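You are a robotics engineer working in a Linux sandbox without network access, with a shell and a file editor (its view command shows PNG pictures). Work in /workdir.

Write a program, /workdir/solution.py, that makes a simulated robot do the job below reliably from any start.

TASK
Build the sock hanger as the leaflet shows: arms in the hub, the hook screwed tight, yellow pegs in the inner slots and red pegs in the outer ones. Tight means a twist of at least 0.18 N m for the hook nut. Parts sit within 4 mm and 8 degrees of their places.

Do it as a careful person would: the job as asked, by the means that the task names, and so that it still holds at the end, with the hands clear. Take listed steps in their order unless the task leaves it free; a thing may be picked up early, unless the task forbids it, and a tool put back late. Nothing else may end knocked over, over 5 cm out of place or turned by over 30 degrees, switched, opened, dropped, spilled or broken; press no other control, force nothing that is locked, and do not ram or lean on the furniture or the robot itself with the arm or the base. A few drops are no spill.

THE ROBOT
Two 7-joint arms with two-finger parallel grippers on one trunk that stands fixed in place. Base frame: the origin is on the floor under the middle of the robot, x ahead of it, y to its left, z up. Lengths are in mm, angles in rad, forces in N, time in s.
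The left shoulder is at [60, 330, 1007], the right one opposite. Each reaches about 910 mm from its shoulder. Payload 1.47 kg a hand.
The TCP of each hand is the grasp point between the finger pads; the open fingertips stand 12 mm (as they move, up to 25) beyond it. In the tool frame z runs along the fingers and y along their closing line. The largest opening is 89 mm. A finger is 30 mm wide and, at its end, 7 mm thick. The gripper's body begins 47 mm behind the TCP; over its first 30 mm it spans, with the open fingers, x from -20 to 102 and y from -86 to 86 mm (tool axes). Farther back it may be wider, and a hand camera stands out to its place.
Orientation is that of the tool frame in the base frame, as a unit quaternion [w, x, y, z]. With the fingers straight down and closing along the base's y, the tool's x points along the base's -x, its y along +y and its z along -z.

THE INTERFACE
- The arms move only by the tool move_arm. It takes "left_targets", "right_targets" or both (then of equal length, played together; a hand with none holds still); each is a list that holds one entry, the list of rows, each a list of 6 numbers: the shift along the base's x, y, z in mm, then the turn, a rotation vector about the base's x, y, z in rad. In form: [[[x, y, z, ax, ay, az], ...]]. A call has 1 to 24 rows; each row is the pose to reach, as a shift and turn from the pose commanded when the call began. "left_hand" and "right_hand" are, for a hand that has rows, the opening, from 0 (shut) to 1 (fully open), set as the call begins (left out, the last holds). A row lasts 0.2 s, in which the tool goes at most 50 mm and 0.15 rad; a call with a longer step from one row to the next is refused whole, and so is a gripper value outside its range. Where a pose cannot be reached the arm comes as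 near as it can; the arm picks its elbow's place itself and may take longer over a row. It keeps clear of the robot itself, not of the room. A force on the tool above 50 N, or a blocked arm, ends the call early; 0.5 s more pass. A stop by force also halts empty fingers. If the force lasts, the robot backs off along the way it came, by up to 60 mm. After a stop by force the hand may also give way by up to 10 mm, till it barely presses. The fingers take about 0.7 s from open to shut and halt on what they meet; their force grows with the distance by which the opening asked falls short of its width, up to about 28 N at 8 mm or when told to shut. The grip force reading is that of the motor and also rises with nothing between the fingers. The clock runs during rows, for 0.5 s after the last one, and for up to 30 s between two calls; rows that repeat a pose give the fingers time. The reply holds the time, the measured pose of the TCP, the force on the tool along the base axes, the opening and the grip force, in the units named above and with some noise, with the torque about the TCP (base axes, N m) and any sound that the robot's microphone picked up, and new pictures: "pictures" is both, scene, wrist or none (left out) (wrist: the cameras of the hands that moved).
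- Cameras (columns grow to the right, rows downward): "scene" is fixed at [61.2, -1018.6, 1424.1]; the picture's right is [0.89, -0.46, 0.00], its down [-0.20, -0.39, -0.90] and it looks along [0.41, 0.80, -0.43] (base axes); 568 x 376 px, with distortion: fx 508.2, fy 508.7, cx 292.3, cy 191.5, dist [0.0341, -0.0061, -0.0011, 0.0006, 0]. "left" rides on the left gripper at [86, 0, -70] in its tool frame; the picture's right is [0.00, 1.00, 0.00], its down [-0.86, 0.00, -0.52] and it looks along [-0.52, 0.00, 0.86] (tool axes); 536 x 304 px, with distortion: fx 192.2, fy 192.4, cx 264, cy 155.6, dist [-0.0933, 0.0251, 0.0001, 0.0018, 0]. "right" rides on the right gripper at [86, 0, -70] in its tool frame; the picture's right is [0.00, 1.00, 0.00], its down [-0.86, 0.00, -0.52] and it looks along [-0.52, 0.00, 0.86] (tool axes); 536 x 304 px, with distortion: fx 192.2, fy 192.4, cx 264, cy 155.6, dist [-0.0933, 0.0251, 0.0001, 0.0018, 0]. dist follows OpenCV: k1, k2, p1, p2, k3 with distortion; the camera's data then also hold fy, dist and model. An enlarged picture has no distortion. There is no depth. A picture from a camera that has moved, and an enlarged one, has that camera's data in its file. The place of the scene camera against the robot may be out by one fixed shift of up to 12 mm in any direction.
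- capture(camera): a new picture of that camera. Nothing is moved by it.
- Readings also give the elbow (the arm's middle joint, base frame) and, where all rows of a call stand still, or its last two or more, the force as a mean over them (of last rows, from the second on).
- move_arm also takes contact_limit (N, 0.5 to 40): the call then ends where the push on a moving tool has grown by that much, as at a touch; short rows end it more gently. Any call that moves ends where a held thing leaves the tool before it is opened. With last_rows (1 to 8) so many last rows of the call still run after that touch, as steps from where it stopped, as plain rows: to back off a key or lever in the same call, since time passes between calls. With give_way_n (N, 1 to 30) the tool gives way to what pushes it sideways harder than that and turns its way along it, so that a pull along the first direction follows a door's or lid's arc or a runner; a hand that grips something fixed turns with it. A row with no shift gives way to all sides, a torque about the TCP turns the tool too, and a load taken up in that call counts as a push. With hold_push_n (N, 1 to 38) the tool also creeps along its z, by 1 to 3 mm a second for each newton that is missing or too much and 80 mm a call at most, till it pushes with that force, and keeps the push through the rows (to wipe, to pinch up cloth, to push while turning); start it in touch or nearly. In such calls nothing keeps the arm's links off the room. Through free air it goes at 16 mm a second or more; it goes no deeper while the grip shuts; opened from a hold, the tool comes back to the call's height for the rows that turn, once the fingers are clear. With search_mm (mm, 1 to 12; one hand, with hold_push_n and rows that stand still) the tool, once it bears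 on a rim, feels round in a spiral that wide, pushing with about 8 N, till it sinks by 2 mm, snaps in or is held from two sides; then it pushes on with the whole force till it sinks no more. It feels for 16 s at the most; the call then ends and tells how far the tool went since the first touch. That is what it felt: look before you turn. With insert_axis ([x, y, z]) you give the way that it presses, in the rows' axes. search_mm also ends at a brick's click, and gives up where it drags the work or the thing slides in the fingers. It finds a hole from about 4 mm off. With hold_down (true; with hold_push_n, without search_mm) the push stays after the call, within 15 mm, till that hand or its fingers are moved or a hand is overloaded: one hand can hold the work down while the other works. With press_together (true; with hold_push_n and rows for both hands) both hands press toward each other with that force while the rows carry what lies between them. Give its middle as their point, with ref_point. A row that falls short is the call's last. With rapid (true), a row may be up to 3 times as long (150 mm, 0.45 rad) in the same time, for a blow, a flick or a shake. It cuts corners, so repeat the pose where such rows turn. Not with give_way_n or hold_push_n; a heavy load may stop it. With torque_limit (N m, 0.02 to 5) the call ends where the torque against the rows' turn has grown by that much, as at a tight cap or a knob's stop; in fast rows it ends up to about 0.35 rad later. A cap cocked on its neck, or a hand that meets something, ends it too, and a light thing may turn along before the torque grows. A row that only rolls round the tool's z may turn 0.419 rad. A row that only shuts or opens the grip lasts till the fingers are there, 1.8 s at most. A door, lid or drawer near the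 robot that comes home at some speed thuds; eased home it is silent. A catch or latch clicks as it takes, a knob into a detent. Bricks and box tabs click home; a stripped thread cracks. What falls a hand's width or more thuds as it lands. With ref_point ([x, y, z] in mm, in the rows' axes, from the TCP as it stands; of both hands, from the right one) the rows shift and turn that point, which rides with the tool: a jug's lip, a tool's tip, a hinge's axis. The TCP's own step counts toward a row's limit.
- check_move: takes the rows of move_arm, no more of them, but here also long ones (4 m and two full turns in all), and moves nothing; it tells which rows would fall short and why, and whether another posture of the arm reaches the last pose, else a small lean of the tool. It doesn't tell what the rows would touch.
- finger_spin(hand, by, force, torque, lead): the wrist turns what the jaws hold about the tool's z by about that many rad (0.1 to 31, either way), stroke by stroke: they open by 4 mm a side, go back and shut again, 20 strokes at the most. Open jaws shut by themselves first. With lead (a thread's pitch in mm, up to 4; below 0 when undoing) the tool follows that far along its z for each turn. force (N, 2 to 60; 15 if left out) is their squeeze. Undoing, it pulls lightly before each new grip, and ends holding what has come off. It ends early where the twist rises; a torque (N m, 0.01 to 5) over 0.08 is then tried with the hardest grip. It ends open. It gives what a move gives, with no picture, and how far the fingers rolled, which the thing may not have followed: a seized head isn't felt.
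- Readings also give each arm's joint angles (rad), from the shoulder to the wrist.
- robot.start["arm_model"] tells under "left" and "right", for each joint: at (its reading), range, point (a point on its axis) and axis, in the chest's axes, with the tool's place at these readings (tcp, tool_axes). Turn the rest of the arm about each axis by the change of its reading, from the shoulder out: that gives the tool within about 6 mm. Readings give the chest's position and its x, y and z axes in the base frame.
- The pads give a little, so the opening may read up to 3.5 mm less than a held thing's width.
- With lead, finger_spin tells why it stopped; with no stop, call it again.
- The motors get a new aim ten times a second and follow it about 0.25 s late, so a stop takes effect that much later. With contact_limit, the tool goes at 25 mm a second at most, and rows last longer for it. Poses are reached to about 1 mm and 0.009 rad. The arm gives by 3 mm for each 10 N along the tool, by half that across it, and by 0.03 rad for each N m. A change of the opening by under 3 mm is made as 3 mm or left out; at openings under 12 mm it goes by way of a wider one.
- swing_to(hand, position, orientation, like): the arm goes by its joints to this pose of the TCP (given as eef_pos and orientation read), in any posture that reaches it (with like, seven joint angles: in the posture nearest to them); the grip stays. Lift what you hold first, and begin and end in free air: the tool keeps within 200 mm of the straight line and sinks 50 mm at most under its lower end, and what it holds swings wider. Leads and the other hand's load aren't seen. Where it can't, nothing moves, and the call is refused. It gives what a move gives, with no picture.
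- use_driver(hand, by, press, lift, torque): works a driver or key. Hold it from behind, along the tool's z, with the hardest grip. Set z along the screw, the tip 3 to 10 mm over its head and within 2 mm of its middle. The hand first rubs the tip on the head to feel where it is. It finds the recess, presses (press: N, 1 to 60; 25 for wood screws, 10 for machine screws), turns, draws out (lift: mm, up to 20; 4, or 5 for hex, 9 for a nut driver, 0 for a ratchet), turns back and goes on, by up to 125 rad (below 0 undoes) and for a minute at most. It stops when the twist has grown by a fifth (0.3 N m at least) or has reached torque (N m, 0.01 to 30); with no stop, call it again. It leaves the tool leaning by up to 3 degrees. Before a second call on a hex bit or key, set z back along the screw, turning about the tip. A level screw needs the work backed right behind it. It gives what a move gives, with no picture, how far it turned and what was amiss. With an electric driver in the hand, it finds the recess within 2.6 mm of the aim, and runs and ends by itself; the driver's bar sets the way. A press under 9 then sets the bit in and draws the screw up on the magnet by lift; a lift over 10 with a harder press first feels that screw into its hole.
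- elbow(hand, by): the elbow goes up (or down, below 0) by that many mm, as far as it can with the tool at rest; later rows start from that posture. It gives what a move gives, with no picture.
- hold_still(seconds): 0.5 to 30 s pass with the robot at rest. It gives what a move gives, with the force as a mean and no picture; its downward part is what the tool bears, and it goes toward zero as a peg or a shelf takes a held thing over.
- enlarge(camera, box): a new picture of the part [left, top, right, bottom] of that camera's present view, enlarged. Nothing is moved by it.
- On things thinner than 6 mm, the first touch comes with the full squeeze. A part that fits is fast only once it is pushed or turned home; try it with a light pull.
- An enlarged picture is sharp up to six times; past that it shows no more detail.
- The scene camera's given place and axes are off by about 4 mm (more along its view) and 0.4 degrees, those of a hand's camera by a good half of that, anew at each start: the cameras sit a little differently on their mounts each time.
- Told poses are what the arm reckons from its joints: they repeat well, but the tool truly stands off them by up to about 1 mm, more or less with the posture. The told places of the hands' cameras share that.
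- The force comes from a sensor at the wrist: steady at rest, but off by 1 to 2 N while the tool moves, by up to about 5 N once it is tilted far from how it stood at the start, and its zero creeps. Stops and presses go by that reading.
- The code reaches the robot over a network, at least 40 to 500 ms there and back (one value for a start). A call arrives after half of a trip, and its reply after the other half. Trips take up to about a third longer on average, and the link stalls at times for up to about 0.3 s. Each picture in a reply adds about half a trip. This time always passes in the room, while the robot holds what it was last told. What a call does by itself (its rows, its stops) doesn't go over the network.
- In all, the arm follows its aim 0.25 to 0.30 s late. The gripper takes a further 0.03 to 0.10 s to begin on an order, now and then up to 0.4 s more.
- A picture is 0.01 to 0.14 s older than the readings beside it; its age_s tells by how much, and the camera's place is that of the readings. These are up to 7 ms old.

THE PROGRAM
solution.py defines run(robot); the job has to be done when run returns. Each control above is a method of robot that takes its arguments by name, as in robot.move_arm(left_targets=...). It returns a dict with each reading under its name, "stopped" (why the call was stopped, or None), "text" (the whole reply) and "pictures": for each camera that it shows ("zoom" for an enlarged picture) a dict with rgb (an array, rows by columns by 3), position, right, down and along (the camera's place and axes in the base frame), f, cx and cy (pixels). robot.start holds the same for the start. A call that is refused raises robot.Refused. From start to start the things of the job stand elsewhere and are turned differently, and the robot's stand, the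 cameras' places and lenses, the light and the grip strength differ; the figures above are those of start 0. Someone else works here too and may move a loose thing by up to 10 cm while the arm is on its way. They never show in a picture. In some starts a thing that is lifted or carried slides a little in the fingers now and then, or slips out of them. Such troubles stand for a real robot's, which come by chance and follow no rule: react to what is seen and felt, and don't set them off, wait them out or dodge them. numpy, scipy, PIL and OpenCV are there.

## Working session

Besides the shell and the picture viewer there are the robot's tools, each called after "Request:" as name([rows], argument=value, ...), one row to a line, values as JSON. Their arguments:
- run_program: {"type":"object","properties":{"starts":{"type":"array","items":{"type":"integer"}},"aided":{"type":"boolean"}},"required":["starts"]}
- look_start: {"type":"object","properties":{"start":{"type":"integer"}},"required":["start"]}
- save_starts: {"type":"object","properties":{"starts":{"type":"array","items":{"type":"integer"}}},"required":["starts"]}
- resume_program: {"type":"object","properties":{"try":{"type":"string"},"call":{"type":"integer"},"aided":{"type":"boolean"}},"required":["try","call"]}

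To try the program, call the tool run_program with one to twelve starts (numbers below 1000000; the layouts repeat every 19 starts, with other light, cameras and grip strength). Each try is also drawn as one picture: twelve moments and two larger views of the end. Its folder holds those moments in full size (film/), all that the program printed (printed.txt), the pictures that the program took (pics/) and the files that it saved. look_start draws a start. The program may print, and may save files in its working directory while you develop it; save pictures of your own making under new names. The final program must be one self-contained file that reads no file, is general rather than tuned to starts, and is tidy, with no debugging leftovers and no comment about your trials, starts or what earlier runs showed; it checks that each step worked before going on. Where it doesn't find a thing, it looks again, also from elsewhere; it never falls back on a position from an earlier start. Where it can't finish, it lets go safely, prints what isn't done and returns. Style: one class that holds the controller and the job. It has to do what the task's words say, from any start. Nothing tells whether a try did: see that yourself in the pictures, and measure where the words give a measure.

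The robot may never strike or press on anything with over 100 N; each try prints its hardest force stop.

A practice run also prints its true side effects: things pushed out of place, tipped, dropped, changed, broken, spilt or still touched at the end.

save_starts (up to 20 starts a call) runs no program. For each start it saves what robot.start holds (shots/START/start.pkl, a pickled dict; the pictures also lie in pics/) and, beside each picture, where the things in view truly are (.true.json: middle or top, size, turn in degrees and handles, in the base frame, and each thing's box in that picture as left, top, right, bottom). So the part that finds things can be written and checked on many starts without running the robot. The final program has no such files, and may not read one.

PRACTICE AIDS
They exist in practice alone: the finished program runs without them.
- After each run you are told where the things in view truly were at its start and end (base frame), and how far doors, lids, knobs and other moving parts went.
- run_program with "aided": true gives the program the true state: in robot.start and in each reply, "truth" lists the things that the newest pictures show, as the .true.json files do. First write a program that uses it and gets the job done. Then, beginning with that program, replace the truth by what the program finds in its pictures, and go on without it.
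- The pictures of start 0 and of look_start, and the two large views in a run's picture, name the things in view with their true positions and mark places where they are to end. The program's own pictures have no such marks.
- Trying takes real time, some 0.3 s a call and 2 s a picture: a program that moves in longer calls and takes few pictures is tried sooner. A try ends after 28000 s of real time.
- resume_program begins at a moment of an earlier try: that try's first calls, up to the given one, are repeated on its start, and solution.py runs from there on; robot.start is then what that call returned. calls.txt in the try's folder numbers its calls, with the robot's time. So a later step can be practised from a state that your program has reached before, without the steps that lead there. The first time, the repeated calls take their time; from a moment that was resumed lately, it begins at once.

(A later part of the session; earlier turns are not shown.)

```bash
cd /workdir; cat dev/p3_control.py dev/p5_run.py; cat dev/x_common.py
```

```text
class SockHanger:
    """The controller of both arms and the job that it does with them."""

    def __init__(self, robot):
        self.robot = robot
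        self.readings = dict(robot.start)
        self.hands = {name: self.describe_hand(name) for name in HANDS}
        self.left, self.right = self.hands.values()
        self.table = TABLE_HEIGHT
        self.leaflet = Record(kind=None, shape=LEAFLET, pose=None)
        self.hub = Record(kind=HUBS, shape=HUB, pose=None)
        self.things = [self.leaflet, self.hub]
        self.sockets = [new_socket(ARMS, self.hub, seat) for seat in SEATS]
        self.stud = new_socket(HOOK, self.hub, shift(z=THREAD))
        self.sockets.append(self.stud)
        self.wide_views, self.misses = [], []
        self.scans = self.reviewed = 0
        self.surveyed = self.placed = self.tight = self.wary = False

    # ------------------------------------------------------------ kinematics

    def describe_hand(self, name):
        start = self.robot.start
        model, picture = start["arm_model"][name], start["pictures"][name]
        chest = frame(start["chest position"], *start["chest axes"])
        axes = unit(np.array(model["axis"]) @ chest[:3, :3].T)
        home = chest @ frame(model["tcp"], *model["tool_axes"])
        aim = frame(start[name + "_eef_pos"], *home[:3, :3].T)
        return Record(name=name, side=1 if name == "left" else -1, zero=np.array(model["at"]),
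                      limits=np.array(model["range"]).T, points=apply(chest, model["point"]), axes=axes,
                      cross=np.array([np.cross(np.eye(3), axis) for axis in axes]), home=home, aim=aim,
                      mount=inv(aim) @ camera_pose(picture), trim=np.eye(4), calibrated=False, lens=picture, load=None)

    @staticmethod
    def forward(hand, postures):
        """Tool poses, joint points and joint axes for rows of joint angles."""
        angles = np.atleast_2d(postures) - hand.zero
        rotation, offset = np.tile(np.eye(3), (len(angles), 1, 1)), np.zeros((len(angles), 3))
        points, axes = [], []
        for point, axis, cross, angle in zip(hand.points, hand.axes, hand.cross, angles.T[:, :, None, None]):
            points.append(rotation @ point + offset)
            axes.append(rotation @ axis)
            rotation = rotation @ (np.eye(3) + np.sin(angle) * cross + (1 - np.cos(angle)) * cross @ cross)
            offset = points[-1] - rotation @ point
        poses = np.tile(np.eye(4), (len(angles), 1, 1))
        poses[:, :3, :3], poses[:, :3, 3] = rotation, offset
        return poses @ hand.home, np.stack(points, 1), np.stack(axes, 1)

    def postures(self, hand, poses):
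        """Elbow-up joint angles for tool poses, and the strain of each: infinite where out of reach."""
        poses = np.asarray(poses).reshape(-1, 4, 4)
        wrist = poses[:, :3, 3] - 240 * poses[:, :3, 2] - hand.points[0]
        q = np.tile([0, 0.2, 0, 1.7, 0, 1.3, 0], (len(poses), 1))
        q[:, 0] = heading(wrist.T) * hand.axes[0, 2]
        now = self.forward(hand, q)[0]
        twist = np.swapaxes(now[:, :3, :3], 1, 2) @ poses[:, :3, :3]
        spin = np.arctan2(twist[:, 1, 0] - twist[:, 0, 1], twist[:, 0, 0] + twist[:, 1, 1])
        q[:, 6] = spin * np.sign(hand.axes[6] @ hand.home[:3, 2])
        free, todo = [0, 1, 3, 4, 5, 6], np.arange(len(poses))
        for _ in range(30):
            now, points, axes = self.forward(hand, q[todo])
            turns = Rotation.from_matrix(poses[todo, :3, :3] @ np.swapaxes(now[:, :3, :3], 1, 2)).as_rotvec()
            error = np.c_[(poses[todo, :3, 3] - now[:, :3, 3]) / 300, turns]
            slopes = np.concatenate([np.cross(axes, now[:, None, :3, 3] - points) / 300, axes], 2)[:, free]
            step = np.linalg.solve(slopes @ np.swapaxes(slopes, 1, 2) + 1e-3 * np.eye(6), slopes @ error[..., None])[..., 0]
            q[todo[:, None], free] += step / np.maximum(1, np.abs(step).max(1, keepdims=True) / 0.5)
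            q[:, 3] = np.maximum(q[:, 3], 0.45)
            todo = todo[norm(error, axis=1) > 1e-3]
            if not len(todo):
                break
        q[:, [4, 6]] = wrap(q[:, [4, 6]])
        room = np.minimum(q - hand.limits[0], hand.limits[1] - q).min(1) - 0.07
        slack = np.minimum.reduce([room * 2, (q[:, 3] - 0.62), (q[:, 5] - 0.25)])
        strain = np.where(slack > 0, np.maximum(0, 1 - slack / 0.4) ** 2, np.inf)
        strain[todo] = np.inf
        return q, strain

    def joints(self, hand):
        return np.array(self.readings[hand.name + "_joint angles"])

    def pose(self, hand):
        w, x, y, z = self.readings[hand.name + "_orientation"]
        return shift(*self.readings[hand.name + "_eef_pos"]) @ turn(*Rotation.from_quat([x, y, z, w]).as_rotvec())

    def opening(self, hand):
        return self.readings[hand.name + "_gripper_width"]

    # ------------------------------------------------------------ clearance

    def stance(self, hand, posture=None, opening=None):
        """A hand's tool pose, gripper shape and arm (as balls) in a posture, by default the present one."""
        poses, points, _ = self.forward(hand, self.joints(hand) if posture is None else posture)
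        tool, (shoulder, elbow, wrist) = poses[0], points[0, [0, 3, 5]]
        balls = np.vstack([np.linspace(shoulder, elbow, 5), np.linspace(elbow, wrist, 7)[1:],
                           apply(tool, [(0, 0, -245), (0, 0, -205), (0, 0, -165)])])
        return Record(tool=tool, gripper=gripper_shape(round(self.opening(hand) if opening is None else opening)),
                      balls=balls, radii=np.array([70] * 5 + [70, 70, 65, 60, 60, 55, 52, 45, 42]))

    def obstacles(self, *ignored):
        return [(thing.pose, thing.shape) for thing in self.things
                if thing.pose is not None and not among(thing, ignored)]

    @staticmethod
    def mutual_gap(a, b):
        """The least distance between two stances, the grippers among themselves left aside."""
        balls = (norm(a.balls[:, None] - b.balls, axis=2) - a.radii[:, None] - b.radii).min()
        return min(balls, gap(a.balls, [(b.tool, b.gripper)], a.radii), gap(b.balls, [(a.tool, a.gripper)], b.radii))

    def arm_gap(self, stance, obstacles):
        """How far the arm's links stay from the table and the obstacles."""
        over_table = stance.balls[:, 2] - stance.radii - self.table - 25
        return min(over_table.min(), gap(stance.balls, obstacles, stance.radii))

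    def free_room(self, stance, obstacles, load=None):
        """How far the arm, its gripper and its load stay from the table and the obstacles."""
        points = apply(stance.tool, stance.gripper.skin)
        if load:
            points = np.vstack([points, apply(stance.tool @ load.grip, load.shape.skin)])
        return min(points[:, 2].min() - self.table - 22, gap(points, obstacles), self.arm_gap(stance, obstacles))

    def clearance(self, hand, posture, obstacles, other):
        """The free room round the arm in a posture, the other arm's stance included."""
        stance = self.stance(hand, posture)
        return min(self.free_room(stance, obstacles + [(other.tool, other.gripper)], hand.load),
                   self.mutual_gap(stance, other))

    # ------------------------------------------------------------ motion

    def call(self, control, **arguments):
        reply = getattr(self.robot, control)(**arguments)
        self.readings.update(reply)
        for hand in self.hands.values():
            if hand.load:
                hand.load.pose = self.pose(hand) @ hand.load.grip
        return reply

    def follow(self, hand, way, opening=None, step=25.0, spin=0.12, rest=1, **options):
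        """Shifts and turns the tool, at most step mm and spin rad a row. Tells whether it went unstopped."""
        if opening is not None:
            options[hand.name + "_hand"] = float(np.clip(opening / FULL_OPENING, 0, 1))
        count = int(max(norm(way[:3]) / step, norm(way[3:]) / spin)) + 1
        strides = np.array([np.divide(way, count)] * count + [np.zeros(6)] * rest)
        for first in range(0, len(strides), 24):
            rows = np.cumsum(strides[first:first + 24], axis=0)
            if self.call("move_arm", **{hand.name + "_targets": [rows.tolist()]}, **options)["stopped"]:
                hand.aim = self.pose(hand)
                return False
            hand.aim = advance(hand.aim, rows[-1])
        return True

    def move(self, hand, goal, **options):
        return self.follow(hand, between(hand.aim, goal), **options)

    def force(self, hand):
        return np.array(self.readings[hand.name + "_contact_force"])

    def twist(self, hand):
        return self.readings[hand.name + "_wrist_torque"][2]

    def press(self, hand, push, zero):
        """Leans on what the hand holds, straight down with that force, and gives way to the sides."""
        for _ in range(12):
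            excess = self.force(hand) - zero - push * Z
            if norm(excess) < 1 + push / 15:
                break
            self.follow(hand, np.r_[np.clip(excess * (0.35, 0.35, 0.5), -7, 7), 0, 0, 0], step=4)

    def grip(self, hand, opening):
        self.follow(hand, np.zeros(6), opening, rest=0)
        return self.opening(hand)

    def swing(self, hand, posture):
        """Goes to a posture by the joints or, once the robot has bumped into something, slowly and feeling its way."""
        goal = self.forward(hand, posture)[0][0]
        x, y, z, w = Rotation.from_matrix(goal[:3, :3]).as_quat().tolist()
        if not self.wary:
            with suppress(self.robot.Refused):
                stopped = self.call("swing_to", hand=hand.name, position=goal[:3, 3].tolist(),
                                    orientation=[w, x, y, z], like=posture.tolist())["stopped"]
                hand.aim, self.wary = self.pose(hand) if stopped else goal, "force" in str(stopped)
                return not stopped
        path = self.forward(hand, np.linspace(self.joints(hand), posture, 9)[1:])[0]
        return all(self.move(hand, pose, rest=0, contact_limit=12) for pose in path)

    def route(self, hand, goal, margin):
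        """Postures that lead to a goal posture with that much room, raised as far as the way needs it."""
        obstacles, other = self.obstacles(hand.load), self.stance(self.hands[OTHER[hand.name]])
        start = self.joints(hand)
        ends = [self.clearance(hand, q, obstacles, other) for q in (start, goal)]
        if ends[1] < margin:
            return None

        def free(a, b):
            path = np.linspace(a, b, int((np.abs(b - a) / [0.03, 0.03, 0.1, 0.04, 0.08, 0.08, 0.15]).max()) + 2)
            tips = self.forward(hand, path)[0][:, :3, 3]
            if tips[:, 2].min() < min(tips[0, 2], tips[-1, 2]) - 35:
                return False
            need = 16 if ends[0] > 20 < ends[1] else np.minimum(16, np.minimum(
                ends[0] - 2 + 0.1 * norm(tips - self.pose(hand)[:3, 3], axis=1),
                ends[1] - 2 + 0.1 * norm(tips - self.forward(hand, goal)[0][0, :3, 3], axis=1)))
            return all(self.clearance(hand, q, obstacles, other) > room
                       for q, room in zip(path, np.broadcast_to(need, len(path))))

        def raised(end):
            """Free postures over an end of the way, by the shoulder or straight up, each with a cost."""
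            above, strains = self.postures(hand, [shift(z=z) @ self.forward(hand, end)[0][0] for z in (70, 140)])
            options = [(lift, end - lift * np.eye(7)[1]) for lift in (0.12, 0.25, 0.42, 0.65)]
            options += [(cost, q) for cost, q, strain in zip((0.3, 0.5), above, strains) if strain < np.inf]
            return [(0, end)] + [(cost, q) for cost, q in options if np.abs(q - end).max() < 1 and free(end, q)]

        if free(start, goal):
            return [start, goal]
        pairs = [(max(a, b) + 0.3 * (a + b), p, q) for (a, p), (b, q) in product(raised(start), raised(goal))]
        for _, first, last in sorted(pairs, key=lambda pair: pair[0])[1:]:
            if free(first, last):
                return [start] + [q for q in (first, last) if q is not start and q is not goal] + [goal]
        return None

    def travel(self, hand, goal, optional=False):
        """Takes the tool through free air to a pose. If that is optional, it tells whether there was a way."""
        (posture,), (strain,) = self.postures(hand, goal)
        stops = self.route(hand, posture, 10 if optional else 0) if strain < np.inf else None
        if stops is None:
            if optional:
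                return False
            raise Setback(f"the {hand.name} hand has no free way")
        for a, b in zip(stops, stops[1:]):
            pieces = int(np.abs(b - a)[:6].max() / 1.1) + 1
            for q in np.linspace(a, b, pieces + 1)[1:]:
                if not self.swing(hand, q):
                    raise Setback(f"the {hand.name} hand was stopped on its way: {self.readings['stopped']}")
        self.move(hand, goal, rest=0)
        return True

    def park(self, hand):
        """Takes the hand out of the other's way; with a load it stays over the table if it can."""
        goal = shift(290, 500 * hand.side, 1100) @ upright(0.6 * hand.side)
        if hand.load and self.travel(hand, shift(min(self.hub.pose[0, 3], 560) - 290, 0, -50) @ goal, optional=True):
            return
        if apart(hand.aim, goal)[0] > 5:
            self.travel(hand, goal)

    # ------------------------------------------------------------ looking

    def look(self, hand, points=None, margin=10.0):
        """A view through the hand's camera, enlarged to the given points and a margin in mm round them."""
        lens = hand.lens
        size = np.array(lens["rgb"].shape[1::-1])
        low, span = np.zeros(2), size
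        if points is not None:
            local = apply(inv(hand.aim @ hand.mount @ hand.trim), points)
            depth = np.maximum(local[:, 2:], 20)
            flat = np.clip(local[:, :2] / depth, -1.7, 1.7)
            square = (flat ** 2).sum(1, keepdims=True)
            flat *= 1 + lens["dist"][0] * square + lens["dist"][1] * square ** 2
            pixels = np.vstack([flat + s * margin / depth for s in (1, -1)]) * lens["f"] + (lens["cx"], lens["cy"])
            pixels = np.clip(pixels, 0, size)
            span = size * np.clip((np.ptp(pixels, axis=0) / size).max(), 1 / 6, 1)
            low = np.clip((pixels.min(0) + pixels.max(0) - span) / 2, 0, size - span)
        area = [int(round(v)) for v in (*low, *(low + span))]
        picture = self.call("enlarge", camera=hand.name, box=area)["pictures"]["zoom"]
        told = camera_pose(picture)
        tool, other = told @ inv(hand.mount), self.hands[OTHER[hand.name]]
        blinds = [(tool, gripper_shape(round(self.opening(hand))).blinds),
                  (self.pose(other), gripper_shape(round(self.opening(other))))]
        view = make_view(picture["rgb"].astype(np.float32) / 255, picture["f"], (picture["cx"], picture["cy"]),
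                         told @ hand.trim, blinds)
        view.hand, view.tool, view.told, view.grippers = hand, tool, told, blinds
        return view

    @staticmethod
    def viewpoint(hand, target, orientation, reach):
        """The tool pose that shows the target, reach mm away, in the part of the picture clear of the fingers."""
        return shift(*target) @ orientation @ shift(*-apply(hand.mount, reach * unit(np.array([0, -0.28, 1]))))


def run(robot):
    SockHanger(robot).build()
import traceback
LOG=open('log.txt','w')
def log(*a):
    print(*a,file=LOG); LOG.flush()
_print=print
def print(*a,**k):
    if 'file' in k: return _print(*a,**k)
    log('PRINT',*a)
    if not str(a[0]).startswith('Setback'): _print(*a)
KINDS={k.name:k for k in (ARMS,HOOK,YELLOW,RED,HUBS)}
_locate=locate
def locate(views,body,colour,guesses,*a,**k):
    t=time.process_time(); r=_locate(views,body,colour,guesses,*a,**k)
    g=min(guesses,key=lambda g:apart(g,r.pose)[0]+60*apart(g,r.pose)[1]); d=between(g,r.pose)
    who=[f.name for f in traceback.extract_stack()[-6:-1] if f.name not in('spot','find_hanger','<genexpr>','identify','best_of')][-1]
    log(f'    loc {who} {colour} v{[v.n for v in views]} s={r.score:.2f} n={r.count} d={d[:3].round(1)} {np.degrees(d[3:]).round(1)}')
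    for v in views:
        v.items=getattr(v,'items',[])+[(body,r.pose)]; overlay(v,[(body,r.pose)]).save(f'o{v.n:03d}.jpg')
    return r
class XX(Dev):
    calls=0
    def save(self):
        d=dict(vars(self)); d.pop('robot'); d['readings']={k:v for k,v in self.readings.items() if k!='pictures'}; d['wide_views']=[] if self.mounted() else self.wide_views
        pickle.dump(d,open(f'state_{self.calls}.pkl','wb'))
    def call(self,c,**a):
        self.calls+=1
        r=super().call(c,**a)
        if r.get('stopped'): log('    stop',self.calls,r['stopped'][:100])
        for l in r.get('text','').split('\n'):
            if 'sound' in l or 'heard' in l or 'microphone' in l: log('    SOUND',self.calls,l)
        return r
    @classmethod
    def load(cls,robot,f):
        j=cls.__new__(cls); vars(j).update(pickle.load(open(f,'rb'))); j.robot=robot
        for t in j.things:
            if t.kind: t.kind=KINDS[t.kind.name]; t.shape=t.kind.shape
            else: t.shape=LEAFLET if t is j.leaflet else RACK
            vars(t).setdefault('rack',None)
        for s in j.sockets: s.kind=KINDS[s.kind.name]
        import glob,os
        if not j.wide_views: j.wide_views=pickle.load(open(min(glob.glob(os.path.dirname(f)+'/state_*.pkl'),key=lambda g:-os.path.getsize(g)),'rb'))['wide_views']
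        vars(j).setdefault('wary',False); vars(j).setdefault('surveyed',True); vars(j).setdefault('placed',True); [vars(s).setdefault('setbacks',0) for s in j.sockets]
        j.misses=[(KINDS[k.name],c) for k,c in j.misses]
        return j
    def st(self,hand,tag=''):
        r=self.readings; n=hand.name
        log(tag,ps(self.pose(hand)),'F',r[n+'_contact_force'],'T',r[n+'_wrist_torque'],'w',r[n+'_gripper_width'],'q7',r[n+'_joint angles'][6])
    def plan(self,part):
        t=time.process_time(); p=super().plan(part)
        log('  plan',part.kind.name,p and [(s.hand.name,s.grasp.pose[:3,3].round().tolist(),s.grasp.pose[:3,2].round(1).tolist(),round(float(s.cost),1),round(float(getattr(s,'crowding',0)),1)) for s in p],f'{time.process_time()-t:.1f}s call {self.calls}'); return p
    def next_step(self):
        self.save(); log('STEP call',self.calls,'t',self.readings['clock'],'mounted',len(self.mounted()),'hub',ps(self.hub.pose)); super().next_step()
    def take_stock(self):
        if self.calls and not getattr(self,'resumed',0): self.save(); log('STOCK call',self.calls)
        if getattr(self,'resumed',0)==1: self.resumed=0; return
        self.resumed=0
        super().take_stock()
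    def survey(self):
        t=time.process_time(); super().survey()
        log('SURVEY',f'{time.process_time()-t:.0f}s table {self.table:.1f}',[(t.kind.name[:3],*apply(t.pose,t.shape.centre).round().astype(int).tolist()) for t in self.things if t.kind and not among(t,self.mounted())])
    def route(self,hand,goal,margin):
        c=self.clearance(hand,goal,self.obstacles(hand.load),self.stance(self.hands[OTHER[hand.name]]))
        if margin==0 and c<3: log('  TIGHT GOAL',round(c,1),[f.name for f in traceback.extract_stack()[-4:-2]])
        return super().route(hand,goal,margin)
    def put_down(self,hand):
        part=hand.load; super().put_down(hand); log('PRINT put down',ps(part.pose))
    def calibrate(self,hand):
        super().calibrate(hand); log('calib',hand.name,ps(hand.trim))
    def move_hanger(self,g):
        log('better place',None if g is None else ps(g),self.awkwardness(self.hub.pose[None,:2,3])); super().move_hanger(g); log('  hub now',ps(self.hub.pose))
    def enters(self,hand,pose):
        part=hand.load; ok=super().enters(hand,pose); log('  enters',ok,'dz',round((part.pose-pose)[2,3],1),self.force(hand)); return ok
    def note_mounted(self,part):
        ok=super().note_mounted(part)
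        if ok:
            s=[s for s in self.sockets if s.part is part][0]; log('  MOUNTED',part.kind.name,ps(inv(s.holder.pose@s.place)@part.pose))
        return ok
    def press(self,hand,push,zero):
        if push==0: self.st(hand,'  stroke end')
        c=self.calls; super().press(hand,push,zero)
        if push>20: self.st(hand,f'  pressed {self.calls-c}')
    def prove_twist(self,*a):
        c=self.calls; t=super().prove_twist(*a); log('  TWIST',round(t,2),self.calls-c); return t
    def view_nut(self):
        h=super().view_nut(); log('  nut height',round(h,2),'rel yaw',round(np.degrees(wrap(heading(self.stud.part.pose[:3,0])-heading(self.hub.pose[:3,0]))),1)); return h
    def drop(self,hand,where):
        if not INJECT or not hand.load or self.opening(hand)<2: return
        rng=self.__dict__.setdefault('rng',np.random.default_rng(INJECT[2]+int(abs(self.hub.pose[0,3])*10)))
        if self.__dict__.setdefault('drops',0)>=INJECT[1] or rng.random()>INJECT[0]*{'arm':1.5,'hook nut':3.5}.get(hand.load.kind.name,1): return
        self.drops+=1
        if where=='way':
            goal=hand.aim.copy(); goal[:2,3]+=rng.uniform(.3,1)*(self.hub.pose[:2,3]-goal[:2,3]); goal[2,3]=max(goal[2,3],self.table+(215 if hand.load.shape is PEG else 180))
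            if not self.travel(hand,goal,optional=True): return
        log('PRINT INJECTED DROP',hand.load.kind.name,where,ps(hand.load.pose))
        self.grip(hand,70); self.grip(hand,0)
    def take(self,part,station):
        super().take(part,station); self.drop(station.hand,'source'); self.drop(station.hand,'way')
    def lower(self,hand,pose,height,**k):
        if height==hand.load.kind.entry+14:
            self.drop(hand,'hover')
            if self.opening(hand)<2: return False
        return super().lower(hand,pose,height,**k)
    def enters(self,hand,pose):
        part=hand.load; ok=super().enters(hand,pose); log('  enters',ok,'dz',round((part.pose-pose)[2,3],1),self.force(hand)); return ok
INJECT=None
def run(robot):
    if RESUME:
        j=XX.load(robot,RESUME); j.resumed=RESUME_MODE
    else: j=XX(robot)
    j.build()
RESUME=None
```

```bash
cd /workdir; sed -n 1,420p dev/p4_job.py
```

```text
    def views_of(self, hand, point, radius, angles, count):
        """Up to count views of a point from the (yaw, lean, reach) angles that the arm can take."""
        outwards, views = heading(point - hand.points[0]), []
        self.park(self.hands[OTHER[hand.name]])
        for yaw, lean, reach in angles:
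            goal = self.viewpoint(hand, point, upright(outwards + yaw, lean), reach)
            if len(views) < count and self.travel(hand, goal, optional=True):
                views.append(self.look(hand, point[None], radius))
        if not views:
            raise Setback(f"the {hand.name} hand finds no place to look from")
        return views

    def nearer_hand(self, point):
        return min(self.hands.values(), key=lambda hand: norm(point - hand.points[0]) + 400 * bool(hand.load))

    def spot(self, thing, views, guesses, reach, spread, pivot=None, tries=3):
        """Fits a thing to views in which all other things may hide parts of it."""
        for view in views:
            view.blinds = view.grippers + self.obstacles(thing)
        return locate(views, thing.shape, thing.kind.colour, guesses, reach, spread, pivot, tries)

    def identify(self, part, views):
        """The best fit of a loose part near its noted pose or, where that fits poorly, in any attitude."""
        body, colour = part.shape, part.kind.colour
        racked = [peg for peg in self.loose(YELLOW) + self.loose(RED) if peg is not part and stands(PEG, peg.pose)]
        solids = [(thing.pose, thing.shape) for thing in [self.hub] + self.mounted() + racked]

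        def trust(found):
            """Enough of the part has to show, in its colour, neither under the table nor within another thing."""
            shown = min(1, found.count / len(body.edges) / 0.6)
            share = ramp(coloured(views, body, found.pose, colour), 0, 0.5)
            over_table = ramp(apply(found.pose, body.corners)[:, 2].min() - self.table, -14, -4)
            return shown * share * over_table * ramp(gap(apply(found.pose, body.core), solids), -4, 0)

        def best_of(guesses, reach, tries):
            return locate(views, body, colour, guesses, reach, (10, 10, 8, 0.2, 0.2, 0.2), None, tries, trust)

        def turned(pose, turns):
            return [pose @ about(body.centre, rotation) for rotation in turns]

        def alike(pose):
            return [guess for flip in part.kind.flips for guess in turned(pose @ flip, WOBBLES)]

        for view in views:
            view.blinds = view.grippers + self.obstacles(part)
        found = best_of(alike(part.pose), 30, 24)
        if found.score >= 0.7:
            return ranked([found, best_of(alike(found.pose), 4, 12)])[0]
        for view in views:
            view.blinds = view.grippers + solids
        found = ranked([found, best_of(turned(part.pose, TUMBLES), 45, 50)])[0]
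        for _ in range(3):
            found = ranked([found, best_of(turned(found.pose, [LEVEL] + JIGGLES) + alike(found.pose), 8, 24)])[0]
        return found

    def inspect(self, part):
        """Looks closely at a loose part from two sides, notes its pose or forgets it, and tells whether it is there."""
        centre = apply(part.pose, part.shape.centre)
        angles = [(0.8, -0.15, 190), (-0.8, -0.15, 190), (0, 0.7, 210), (1.6, -0.1, 190), (-1.6, -0.1, 190),
                  (0.7, 0.7, 230), (-0.7, 0.7, 230), (0, 0.3, 260), (0, 0.75, 280), (0, 0.8, 350)]
        angles = np.add(angles, (wrap(0.27 * (part.setbacks + len(self.misses)), 0.9), 0, 0))
        found = self.identify(part, self.views_of(self.nearer_hand(centre), centre, part.shape.radius + 20, angles, 2))
        standing = stands(part.shape, found.pose)
        there = found.score > (FOUND if standing else part.kind.sure)
        if there:
            part.pose = found.pose
            self.forget([other for other in self.loose(part.kind) if other is not part
                         and gap(apply(other.pose, other.shape.core), [(part.pose, part.shape)]) < -1])
        else:
            self.misses.append((part.kind, centre))
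            self.forget([part])
        if not (there and standing):
            self.forget([part.rack])
        part.rack = None
        return there

    def check_load(self, hand):
        """Measures how the part lies in the fingers, and tells whether it has stayed as it was."""
        part = hand.load
        if self.opening(hand) < 2:
            raise Setback(f"the {part.kind.name} has slipped out of the fingers")
        view = self.look(hand, apply(hand.aim @ part.grip, part.shape.corners), 10)
        pivot = view.tool @ shift(z=18)
        before = view.tool @ part.grip
        found = self.spot(part, [view], [before], 3, (1.5, 0.4, 1.5, 0.01, 0.02, 0.01), pivot)
        if found.score < 0.62:
            slips = [pivot @ shift(z=z) @ turn(y=pitch) @ inv(pivot) @ before
                     for z in (-3, 0, 3, 6) for pitch in np.arange(-0.6, 0.61, 0.06)]
            slid = self.spot(part, [view], slips, 12, (3, 0.6, 3, 0.02, 0.1, 0.02), pivot, 6)
            found = slid if slid.score * min(1, 1.4 * slid.count / (found.count + 1)) > found.score + 0.06 else found
        if part.kind is ARMS and shows_origin(hand, inv(part.grip)):    # only its head tells an arm's top side
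            flipped = self.spot(part, [view], [found.pose @ UPSIDE_DOWN], 3, (1.5, 0.6, 1.5, 0.02, 0.03, 0.02), pivot)
            found = flipped if flipped.score > found.score + 0.05 else found
        if found.score < 0.3:
            self.put_down(hand)
            raise Setback(f"the {part.kind.name} was not seen in the fingers")
        part.pose, part.grip = found.pose, inv(view.tool) @ found.pose
        return strayed(part.shape, before, found.pose) < 4

    # ------------------------------------------------------------ the hanger and the table

    def mounted(self):
        return [socket.part for socket in self.sockets if socket.part]

    def loose(self, kind):
        return [thing for thing in self.things if thing.kind is kind and not among(thing, self.mounted())]

    def empty(self, kind):
        return [socket for socket in self.sockets if socket.kind is kind and not socket.part]

    def missing(self, kind):
        return COUNTS[kind.name] - sum(thing.kind is kind for thing in self.things)

    def forget(self, parts):
        self.things = [thing for thing in self.things if not among(thing, parts)]

    def note_hanger(self, pose):
        """Notes a new place of the hub on the table, and with it of all that is mounted on it."""
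        pose = shift(*pose[:2, 3], self.table + HUB_HEIGHT) @ turn(z=heading(pose[:3, 0]))
        for part in self.mounted():
            part.pose = pose @ inv(self.hub.pose) @ part.pose
        self.hub.pose = pose

    def level_arms(self):
        """Notes the arms as the nut holds them: level in their seats, each turned within its play."""
        for socket in self.sockets[:len(SEATS)]:
            seat = self.hub.pose @ socket.place
            socket.part.pose = seat @ about((8, 0, 0), turn(z=heading((inv(seat) @ socket.part.pose)[:3, 0])))

    def find_hanger(self, views, far=False):
        """Fits the hub with its arms to views, near its noted place or also far from it. Tells whether it is found."""
        members = [self.hub] + [part for part in self.mounted() if part.kind is ARMS]
        body = joined([(inv(self.hub.pose) @ thing.pose, thing.shape) for thing in members])
        for view in views:
            view.blinds = view.grippers + self.obstacles(*members)
        offsets, steps, reach = ((0, -80, 80), 11, 45) if far else ((0,), 4, 12)
        guesses = [shift(x, y) @ self.hub.pose @ turn(z=0.07 * k)
                   for x, y in product(offsets, repeat=2) for k in sorted(range(-steps, steps + 1), key=abs)]
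        found = locate(views, body, None, guesses, reach, (4, 4, 0.7, 0.002, 0.002, 0.06))
        if found.score > FOUND:
            self.note_hanger(found.pose)
        return found.score > FOUND

    def view_hanger(self, count=1):
        """Views of the whole hanger from above, if it stands about where it is thought to; else none."""
        centre = apply(self.hub.pose, (0, 0, -20))
        angles = [(0.6, 0, 330), (-0.6, 0, 330), (0, 0.3, 330), (0, 0.7, 340), (0.6, 0.7, 340), (0, 0.85, 400)]
        views = self.views_of(self.nearer_hand(centre), centre, 135, angles, count)
        return views if self.find_hanger(views) or (self.find_hanger(views, True) and self.find_hanger(views)) else []

    def audit(self, views):
        """Corrects the notes on arms and pegs where views of the hanger plainly show a socket filled or empty."""
        for socket in self.sockets:
            kind, pose = socket.kind, socket.holder.pose @ socket.place
            if kind is HOOK or (kind is ARMS and self.stud.part):
                continue
            near = [part for part in self.loose(kind) if not self.holder(part) and part.pose[2, 3] > pose[2, 3] - 20
                    and norm((part.pose - pose)[:2, 3]) < 30]
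            part = socket.part or (near + [new_part(kind, pose)])[0]
            found = self.spot(part, views, [pose], 2, (1, 1, 4 if kind is ARMS else 2, 0.02, 0.03, 0.05), pose, 1)
            share = coloured(views, kind.shape, found.pose, kind.colour)
            if found.score > FOUND and share > 0.3:
                if socket.part is None or not self.sits(found.pose, socket):
                    self.things += [] if among(part, self.things) else [part]
                    part.pose, socket.part = found.pose, part if self.sits(found.pose, socket) else None
            elif socket.part and found.score < 0.7 * FOUND and share < 0.3:
                socket.part = None
                self.forget([part])

    def calibrate(self, hand):
        """Views of the hub from many sides give the camera's true place on the hand, and the table's height."""
        angles = [(0, 0.27, 230), (1.5, -0.15, 190), (1.5, 0.6, 190), (0, -0.2, 170), (-1.5, 0.6, 190),
                  (-1.5, -0.15, 190), (0, 0.7, 190), (0.8, 0.7, 240), (-0.8, 0.7, 240), (0, 0.9, 280)]
        views = self.views_of(hand, apply(self.hub.pose, (0, 0, -25)), 68, angles, 6)
        second = self.hands[OTHER[hand.name]].calibrated
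        first = self.spot(self.hub, views[:1], [self.hub.pose], 20, (8, 8, 2, 0.005, 0.005, 0.1))
        spread = (1, 1, 0.5, 0.002, 0.002, 0.01) if second else (5, 5, 3, 0.002, 0.002, 0.1)
        found = fit(HUB, self.hub.pose if second else first.pose, views, (18, 14, 10, 7, 5, 3, 2, 2), spread,
                    trim=(2, 2, 2, 0.005, 0.005, 0.005))
        if found.score < 0.6:
            raise Setback("the hub is not where it was seen")
        hand.trim, hand.calibrated = inv(views[0].told) @ views[0].camera, True
        if not second:
            self.table = found.pose[2, 3] - HUB_HEIGHT
            self.note_hanger(found.pose)

    def scan(self):
        """Enlarged views of the table strip by strip, from other places each time; notes wide views on the way."""
        aside, lean = ((0, 0.27), (55, 0.45), (-55, 0.1))[self.scans % 3]
        self.scans += 1
        close, self.wide_views = [], []
        for hand, strips in ((self.right, (-410, -270, -130)), (self.left, (0, 150, 300, 450, 600))):
            self.park(self.hands[OTHER[hand.name]])
            for y in np.add(strips, aside):
                height, yaw = self.table + 20, np.copysign(PI / 2, y - hand.points[0, 1])
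                if self.travel(hand, self.viewpoint(hand, (530, y, height), upright(yaw, lean), 480), optional=True):
                    close.append(self.look(hand, box(200, 860, y - 170, y + 170, height, height), 0))
                    if -200 < y < 370:
                        self.wide_views.append(self.look(hand))
        return close

    def survey(self):
        """Looks over the whole table for the leaflet, the hanger and the parts that are still to be mounted."""
        views = self.scan()
        leaflet = find_leaflet(self.wide_views, self.table)
        if leaflet.score > 0.5:
            self.leaflet.pose = leaflet.pose
        if self.leaflet.pose is None:
            raise Setback("the leaflet is not found")
        if self.hub.pose is None or not self.view_hanger():
            for view in views:
                view.blinds = view.grippers + [(self.leaflet.pose, LEAFLET)]
            for lead in search(views, HUB, HUBS.colour, HUBS.rests, self.table)[:4]:
                before = lead.pose if self.hub.pose is None else self.hub.pose
                self.note_hanger(min((lead.pose @ quarter for quarter in spun([LEVEL], 90)),
                                     key=lambda pose: apart(pose, before)[1]))
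                if self.view_hanger():
                    break
            else:
                raise Setback("the hub is not found")
        for hand in self.hands.values():
            if not hand.calibrated:
                self.calibrate(hand)
        held = [hand.load for hand in self.hands.values()]
        kinds = [kind for kind in (ARMS, YELLOW, RED, HOOK) if self.missing(kind)]
        self.forget([part for kind in kinds for part in self.loose(kind) if not among(part, held)])
        for view in views:
            view.camera = view.told @ view.hand.trim
            view.blinds = view.grippers + [(thing.pose, thing.shape) for thing in [self.leaflet, self.hub] + self.mounted()]
        for kind in kinds:
            self.note_parts(kind, views)
        self.surveyed = True

    def racks(self):
        return [thing for thing in self.things if thing.shape is RACK]

    def strays(self, kind, views):
        """Where the views show something in a kind's colour that is not noted."""
        known = [(thing.pose, thing.shape) for thing in self.things if thing.kind is kind or thing is self.leaflet]
        return [] if kind is HOOK else blobs(views, kind.colour, known, self.table)

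    def note_parts(self, kind, views):
        """Notes the likeliest sightings as the missing parts of a kind. What else is seen at first is doubted later."""
        def merit(lead):
            doubts = sum(other is kind and norm(lead.centre - centre) < 35 for other, centre in self.misses)
            doubts += gap(apply(lead.pose, kind.shape.skin), self.obstacles(*self.racks())) < -2.5
            return lead.score * 0.6 ** doubts * (1.3 if stands(kind.shape, lead.pose) else 1)

        leads = search(views, kind.shape, kind.colour, kind.rests + kind.falls * self.surveyed, self.table)
        if self.surveyed:
            leads += [Record(pose=shift(*centre) @ turn(x=PI / 2) @ shift(*-kind.shape.centre), centre=centre, score=0.25)
                      for centre in self.strays(kind, views)]
        while leads and self.missing(kind) > 0:
            part = new_part(kind, leads.pop(np.argmax([merit(lead) for lead in leads])).pose)
            self.things.append(part)
            if stands(kind.shape, part.pose) and all(apart(rack.pose, part.pose)[0] > 20 for rack in self.racks()):
                part.rack = Record(kind=None, shape=RACK, pose=part.pose)
                self.things.append(part.rack)
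        if not self.surveyed:
            self.misses += [(kind, centre) for centre in self.strays(kind, views)]

    def let_fall(self, part):
        """Notes a part that has slipped from the fingers on the first thing below it."""
        obstacles = self.obstacles(part)
        while apply(part.pose, part.shape.corners)[:, 2].min() > self.table + BOARD and room(part.pose, part.shape, obstacles) > 0:
            part.pose = shift(z=-4) @ part.pose

    # ------------------------------------------------------------ planning

    def stations(self, hand, part, pose, grasps, socket=None):
        """The grasps by which the arm reaches the part at a pose, backs off from it and lifts it."""
        grasps = [grasp for grasp in grasps
                  if (pose @ grasp.pose)[2, 2] < -0.6 and (socket is None or shows_origin(hand, grasp.pose))]
        tools = np.reshape([pose @ grasp.pose for grasp in grasps], (-1, 4, 4))
        postures, strains = self.postures(hand, np.stack([tools, tools @ BACK, shift(z=part.kind.lift) @ tools], 1))
        weight, doubt = (1, 3 * socket.setbacks) if socket else (0.2, 0)
        return [Record(hand=hand, grasp=grasp, pose=pose, tool=tool, postures=q, socket=socket, crowding=None,
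                       pivot=None, cost=strain.sum() + 3 * (1 + tool[2, 2]) + weight * grasp.cost + doubt)
                for grasp, tool, q, strain in zip(grasps, tools, postures.reshape(-1, 3, 7), strains.reshape(-1, 3))
                if strain.sum() < np.inf and np.ptp(q, axis=0).max() < 1]

    def crowding(self, station, part):
        """A cost for how little room a station leaves; picks the opening that leaves the most."""
        if station.crowding is None:
            obstacles, tool = self.obstacles(part), station.tool
            floor = np.clip(apply(station.pose, part.shape.corners)[:, 2].min(), self.table, self.table + BOARD)
            choices = []
            for slack in (20, 13, 8, 4.5):
                gripper = gripper_shape(round(station.grasp.width + slack))
                heights = apply(tool, gripper.skin)[:, 2] - floor
                over_floor = np.where(gripper.skin[:, 2] > -20, 3 * heights + 3, heights - 15).min()
                choices.append((min(room(tool, gripper, obstacles), over_floor, slack / 2), slack))
            least, slack = max(choices)
            station.opening = station.grasp.width + slack
            gripper = gripper_shape(round(station.opening))
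            for step in (tool @ BACK, shift(z=part.kind.lift / 2) @ tool, shift(z=part.kind.lift) @ tool):
                least = min(least, room(step, gripper, obstacles))
            least = min([least] + [self.arm_gap(self.stance(station.hand, q), obstacles) - 10 for q in station.postures])
            station.crowding = max(0, 8 - least) ** 2 / 8 if least > 0.8 else np.inf
        return station.crowding

    def direct(self, part, starts, ends):
        """The cheapest pair of stations that have the same hand and grasp, or None."""
        def bound(pair):
            return pair[0].cost + pair[1].cost

        pairs = [(a, b) for a, b in product(starts, ends) if a.hand is b.hand and a.grasp is b.grasp]
        return cheapest(sorted(pairs, key=bound), bound, lambda pair: sum(self.crowding(end, part) for end in pair))

    def meeting(self, part, giver, taker):
        """Where in the air the part can pass from one hand's grasp to the other's, or None."""
        a, b = giver.grasp.pose, taker.grasp.pose
        shapes = [gripper_shape(round(side.grasp.width + 20)) for side in (giver, taker)]
        passes = [(a, b), (a @ shift(z=-25), b), (a, b @ shift(z=-25)), (a @ BACK, b), (a, b @ BACK)]
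        if a[:3, 2] @ b[:3, 2] > 0.5 or any(room(p, shapes[0], [(q, shapes[1])]) < 9 for p, q in passes):
            return None
        across = unit(a[:3, 2] - b[:3, 2])
        down = a[:3, 2] + b[:3, 2] - 0.01 * (a[:3, 0] + a[:3, 1])
        down = unit(down - across * (down @ across))
        local = frame((a[:3, 3] + b[:3, 3]) / 2, across, np.cross(down, across), down)
        options = list(product((-150, 0, 150), (170, 260), (0, 0.5, -0.5), (0, 0.6, -0.6, 1.2, -1.2)))
        poses = np.array([shift(self.hub.pose[0, 3], y, self.table + z) @ upright(yaw - giver.hand.side * PI / 2)
                          @ turn(x=roll) for y, z, yaw, roll in options]) @ inv(local)
        costs, sides = np.abs(options) @ (0.001, 0.004, 0.4, 0.4), []
        for side in (giver, taker):
            tools = poses @ side.grasp.pose
            postures, strains = self.postures(side.hand, np.stack([tools, tools @ BACK], 1))
            sides.append(postures.reshape(-1, 2, 7))
            costs += strains.reshape(-1, 2).sum(1) + np.where(np.ptp(sides[-1], axis=1).max(1) < 1, 0, np.inf)
        obstacles = self.obstacles(part)
        for k in np.argsort(costs)[:min(40, np.isfinite(costs).sum())]:
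            stances = [[self.stance(side.hand, q, side.grasp.width + 20) for q in postures[k]]
                       for side, postures in zip((giver, taker), sides)]
            if (room(poses[k], part.shape, obstacles) > 22
                    and all(self.mutual_gap(p, q) > 22 for p, q in product(*stances))
                    and all(self.free_room(stance, obstacles) > 22 for stance in stances[0] + stances[1])):
                return Record(pose=poses[k], hand=taker.hand, grasp=taker.grasp, opening=taker.grasp.width + 20,
                              pivot=poses[k] @ shift(*part.shape.centre), cost=costs[k])
        return None

    def plan(self, part):
        """The cheapest way of a part into an empty socket: a first station, any hand-overs and a last station."""
        kind, holder = part.kind, self.holder(part)
        grasps = {name: kind.grasps for name in HANDS}
        if holder:
            held = Record(pose=inv(part.grip), width=self.opening(holder), cost=0.0)
            starts = [Record(hand=holder, grasp=held, cost=0.0, crowding=0.0)]
            grasps[holder.name] = kind.grasps + [held]
        else:
            starts = [s for hand in self.hands.values() for s in self.stations(hand, part, part.pose, kind.grasps)]
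        ends = [end for hand, socket, twist in product(self.hands.values(), self.empty(kind), kind.symmetry)
                for end in self.stations(hand, part, socket.holder.pose @ socket.place @ twist, grasps[hand.name], socket)]
        direct = self.direct(part, starts, ends)
        if direct:
            return direct
        starts, ends = self.roomy(part, starts), self.roomy(part, ends)
        pairs = sorted(product(starts, ends), key=lambda pair: sum(end.cost + end.crowding for end in pair))
        for start, end in pairs:
            meeting = start.hand is not end.hand and self.meeting(part, start, end)
            if meeting:
                return start, meeting, end
        for start, end in [pair for pair in pairs if pair[0].hand is pair[1].hand][:12]:
            for grasp in sorted(kind.grasps, key=lambda grasp: grasp.cost):
                middle = Record(hand=self.hands[OTHER[start.hand.name]], grasp=grasp)
                first = self.meeting(part, start, middle)
                second = first and self.meeting(part, middle, end)
                if second:
                    return start, first, second, end
        return None

    def roomy(self, part, stations):
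        """Of the stations with room enough, the cheapest for each hand and grasp."""
        chosen = {}
        for station in sorted(stations, key=lambda station: station.cost):
            key = station.hand.name, id(station.grasp)
            if key not in chosen and self.crowding(station, part) < np.inf:
                chosen[key] = station
        return list(chosen.values())

    def holder(self, part):
        return next((hand for hand in self.hands.values() if hand.load is part), None)

    def awkwardness(self, places):
        """For each place of the hub: how far the arms would have to stretch, and how near other things would be."""
        def stretch(points):
            reach = np.array([norm(points - hand.points[0, :2], axis=-1) for hand in self.hands.values()])
            return (np.maximum(reach - 650, 0) / 60) ** 2 + (np.maximum(300 - reach, 0) / 40) ** 2

        cost = 6 * stretch(places).min(0)
        for kind, radius in ((ARMS, 60), (YELLOW, ARM_SEAT + SLOTS["yellow"]), (RED, ARM_SEAT + SLOTS["red"])):
            parts = np.reshape([apply(part.pose, part.shape.centre)[:2] for part in self.loose(kind)], (-1, 2))
            orders = np.array(list(permutations(range(4), len(parts))), int)
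            for yaw in (0, PI / 6, PI / 3):
                slots = np.array([apply(turn(z=yaw + k * PI / 2), radius * X)[:2] for k in range(4)])
                both = stretch(parts)[:, None, :, None] + stretch(places[:, None] + slots)[:, :, None]
                cost += both.min(0)[:, np.arange(len(parts)), orders].sum(2).min(1) / 3
        for kind, wanted in zip(STEPS, (140, 190, 190, 190)):
            for part in self.loose(kind):
                cost += (np.maximum(wanted - norm(places - apply(part.pose, part.shape.centre)[:2], axis=1), 0) / 25) ** 2
        ahead = -apply(inv(self.leaflet.pose), np.c_[places, np.zeros(len(places))])[:, 0]
        return cost + (np.maximum(150 - ahead, 0) / 25) ** 2

    def bare(self, places):
        """Whether the last survey saw the table's wood at these (x, y) places."""
        points = np.c_[places, np.full(len(places), self.table)]
        return (np.nan_to_num(bare_table(self.wide_views, points[None])[:, 0]).max(0) < 0.5).sum() <= 1

    def better_places(self):
        """Poses to which the hub can slide over bare table and where the work is easier, the best first."""
        here = self.hub.pose[:2, 3]
        places = here + np.array(list(product(range(-240, 241, 15), repeat=2)))
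        gains = self.awkwardness(here[None]) - self.awkwardness(places) - norm(places - here, axis=1) / 150
        rim = np.vstack([circle(r, 0, 24)[:, :2] for r in (35, 68)])
        for place in places[np.argsort(-gains)[:(gains > 1.0).sum()]]:
            path = np.linspace(here, place, int(norm(place - here) / 25) + 2)[1:]
            points = (path[:, None] + np.where(norm(rim, axis=1) > 50, 0.85, 1)[:, None] * rim).reshape(-1, 2)
            points = np.vstack([points, place + rim])
            if self.bare(points[norm(points - here, axis=1) > 72]):
                yield shift(*(place - here)) @ self.hub.pose
```

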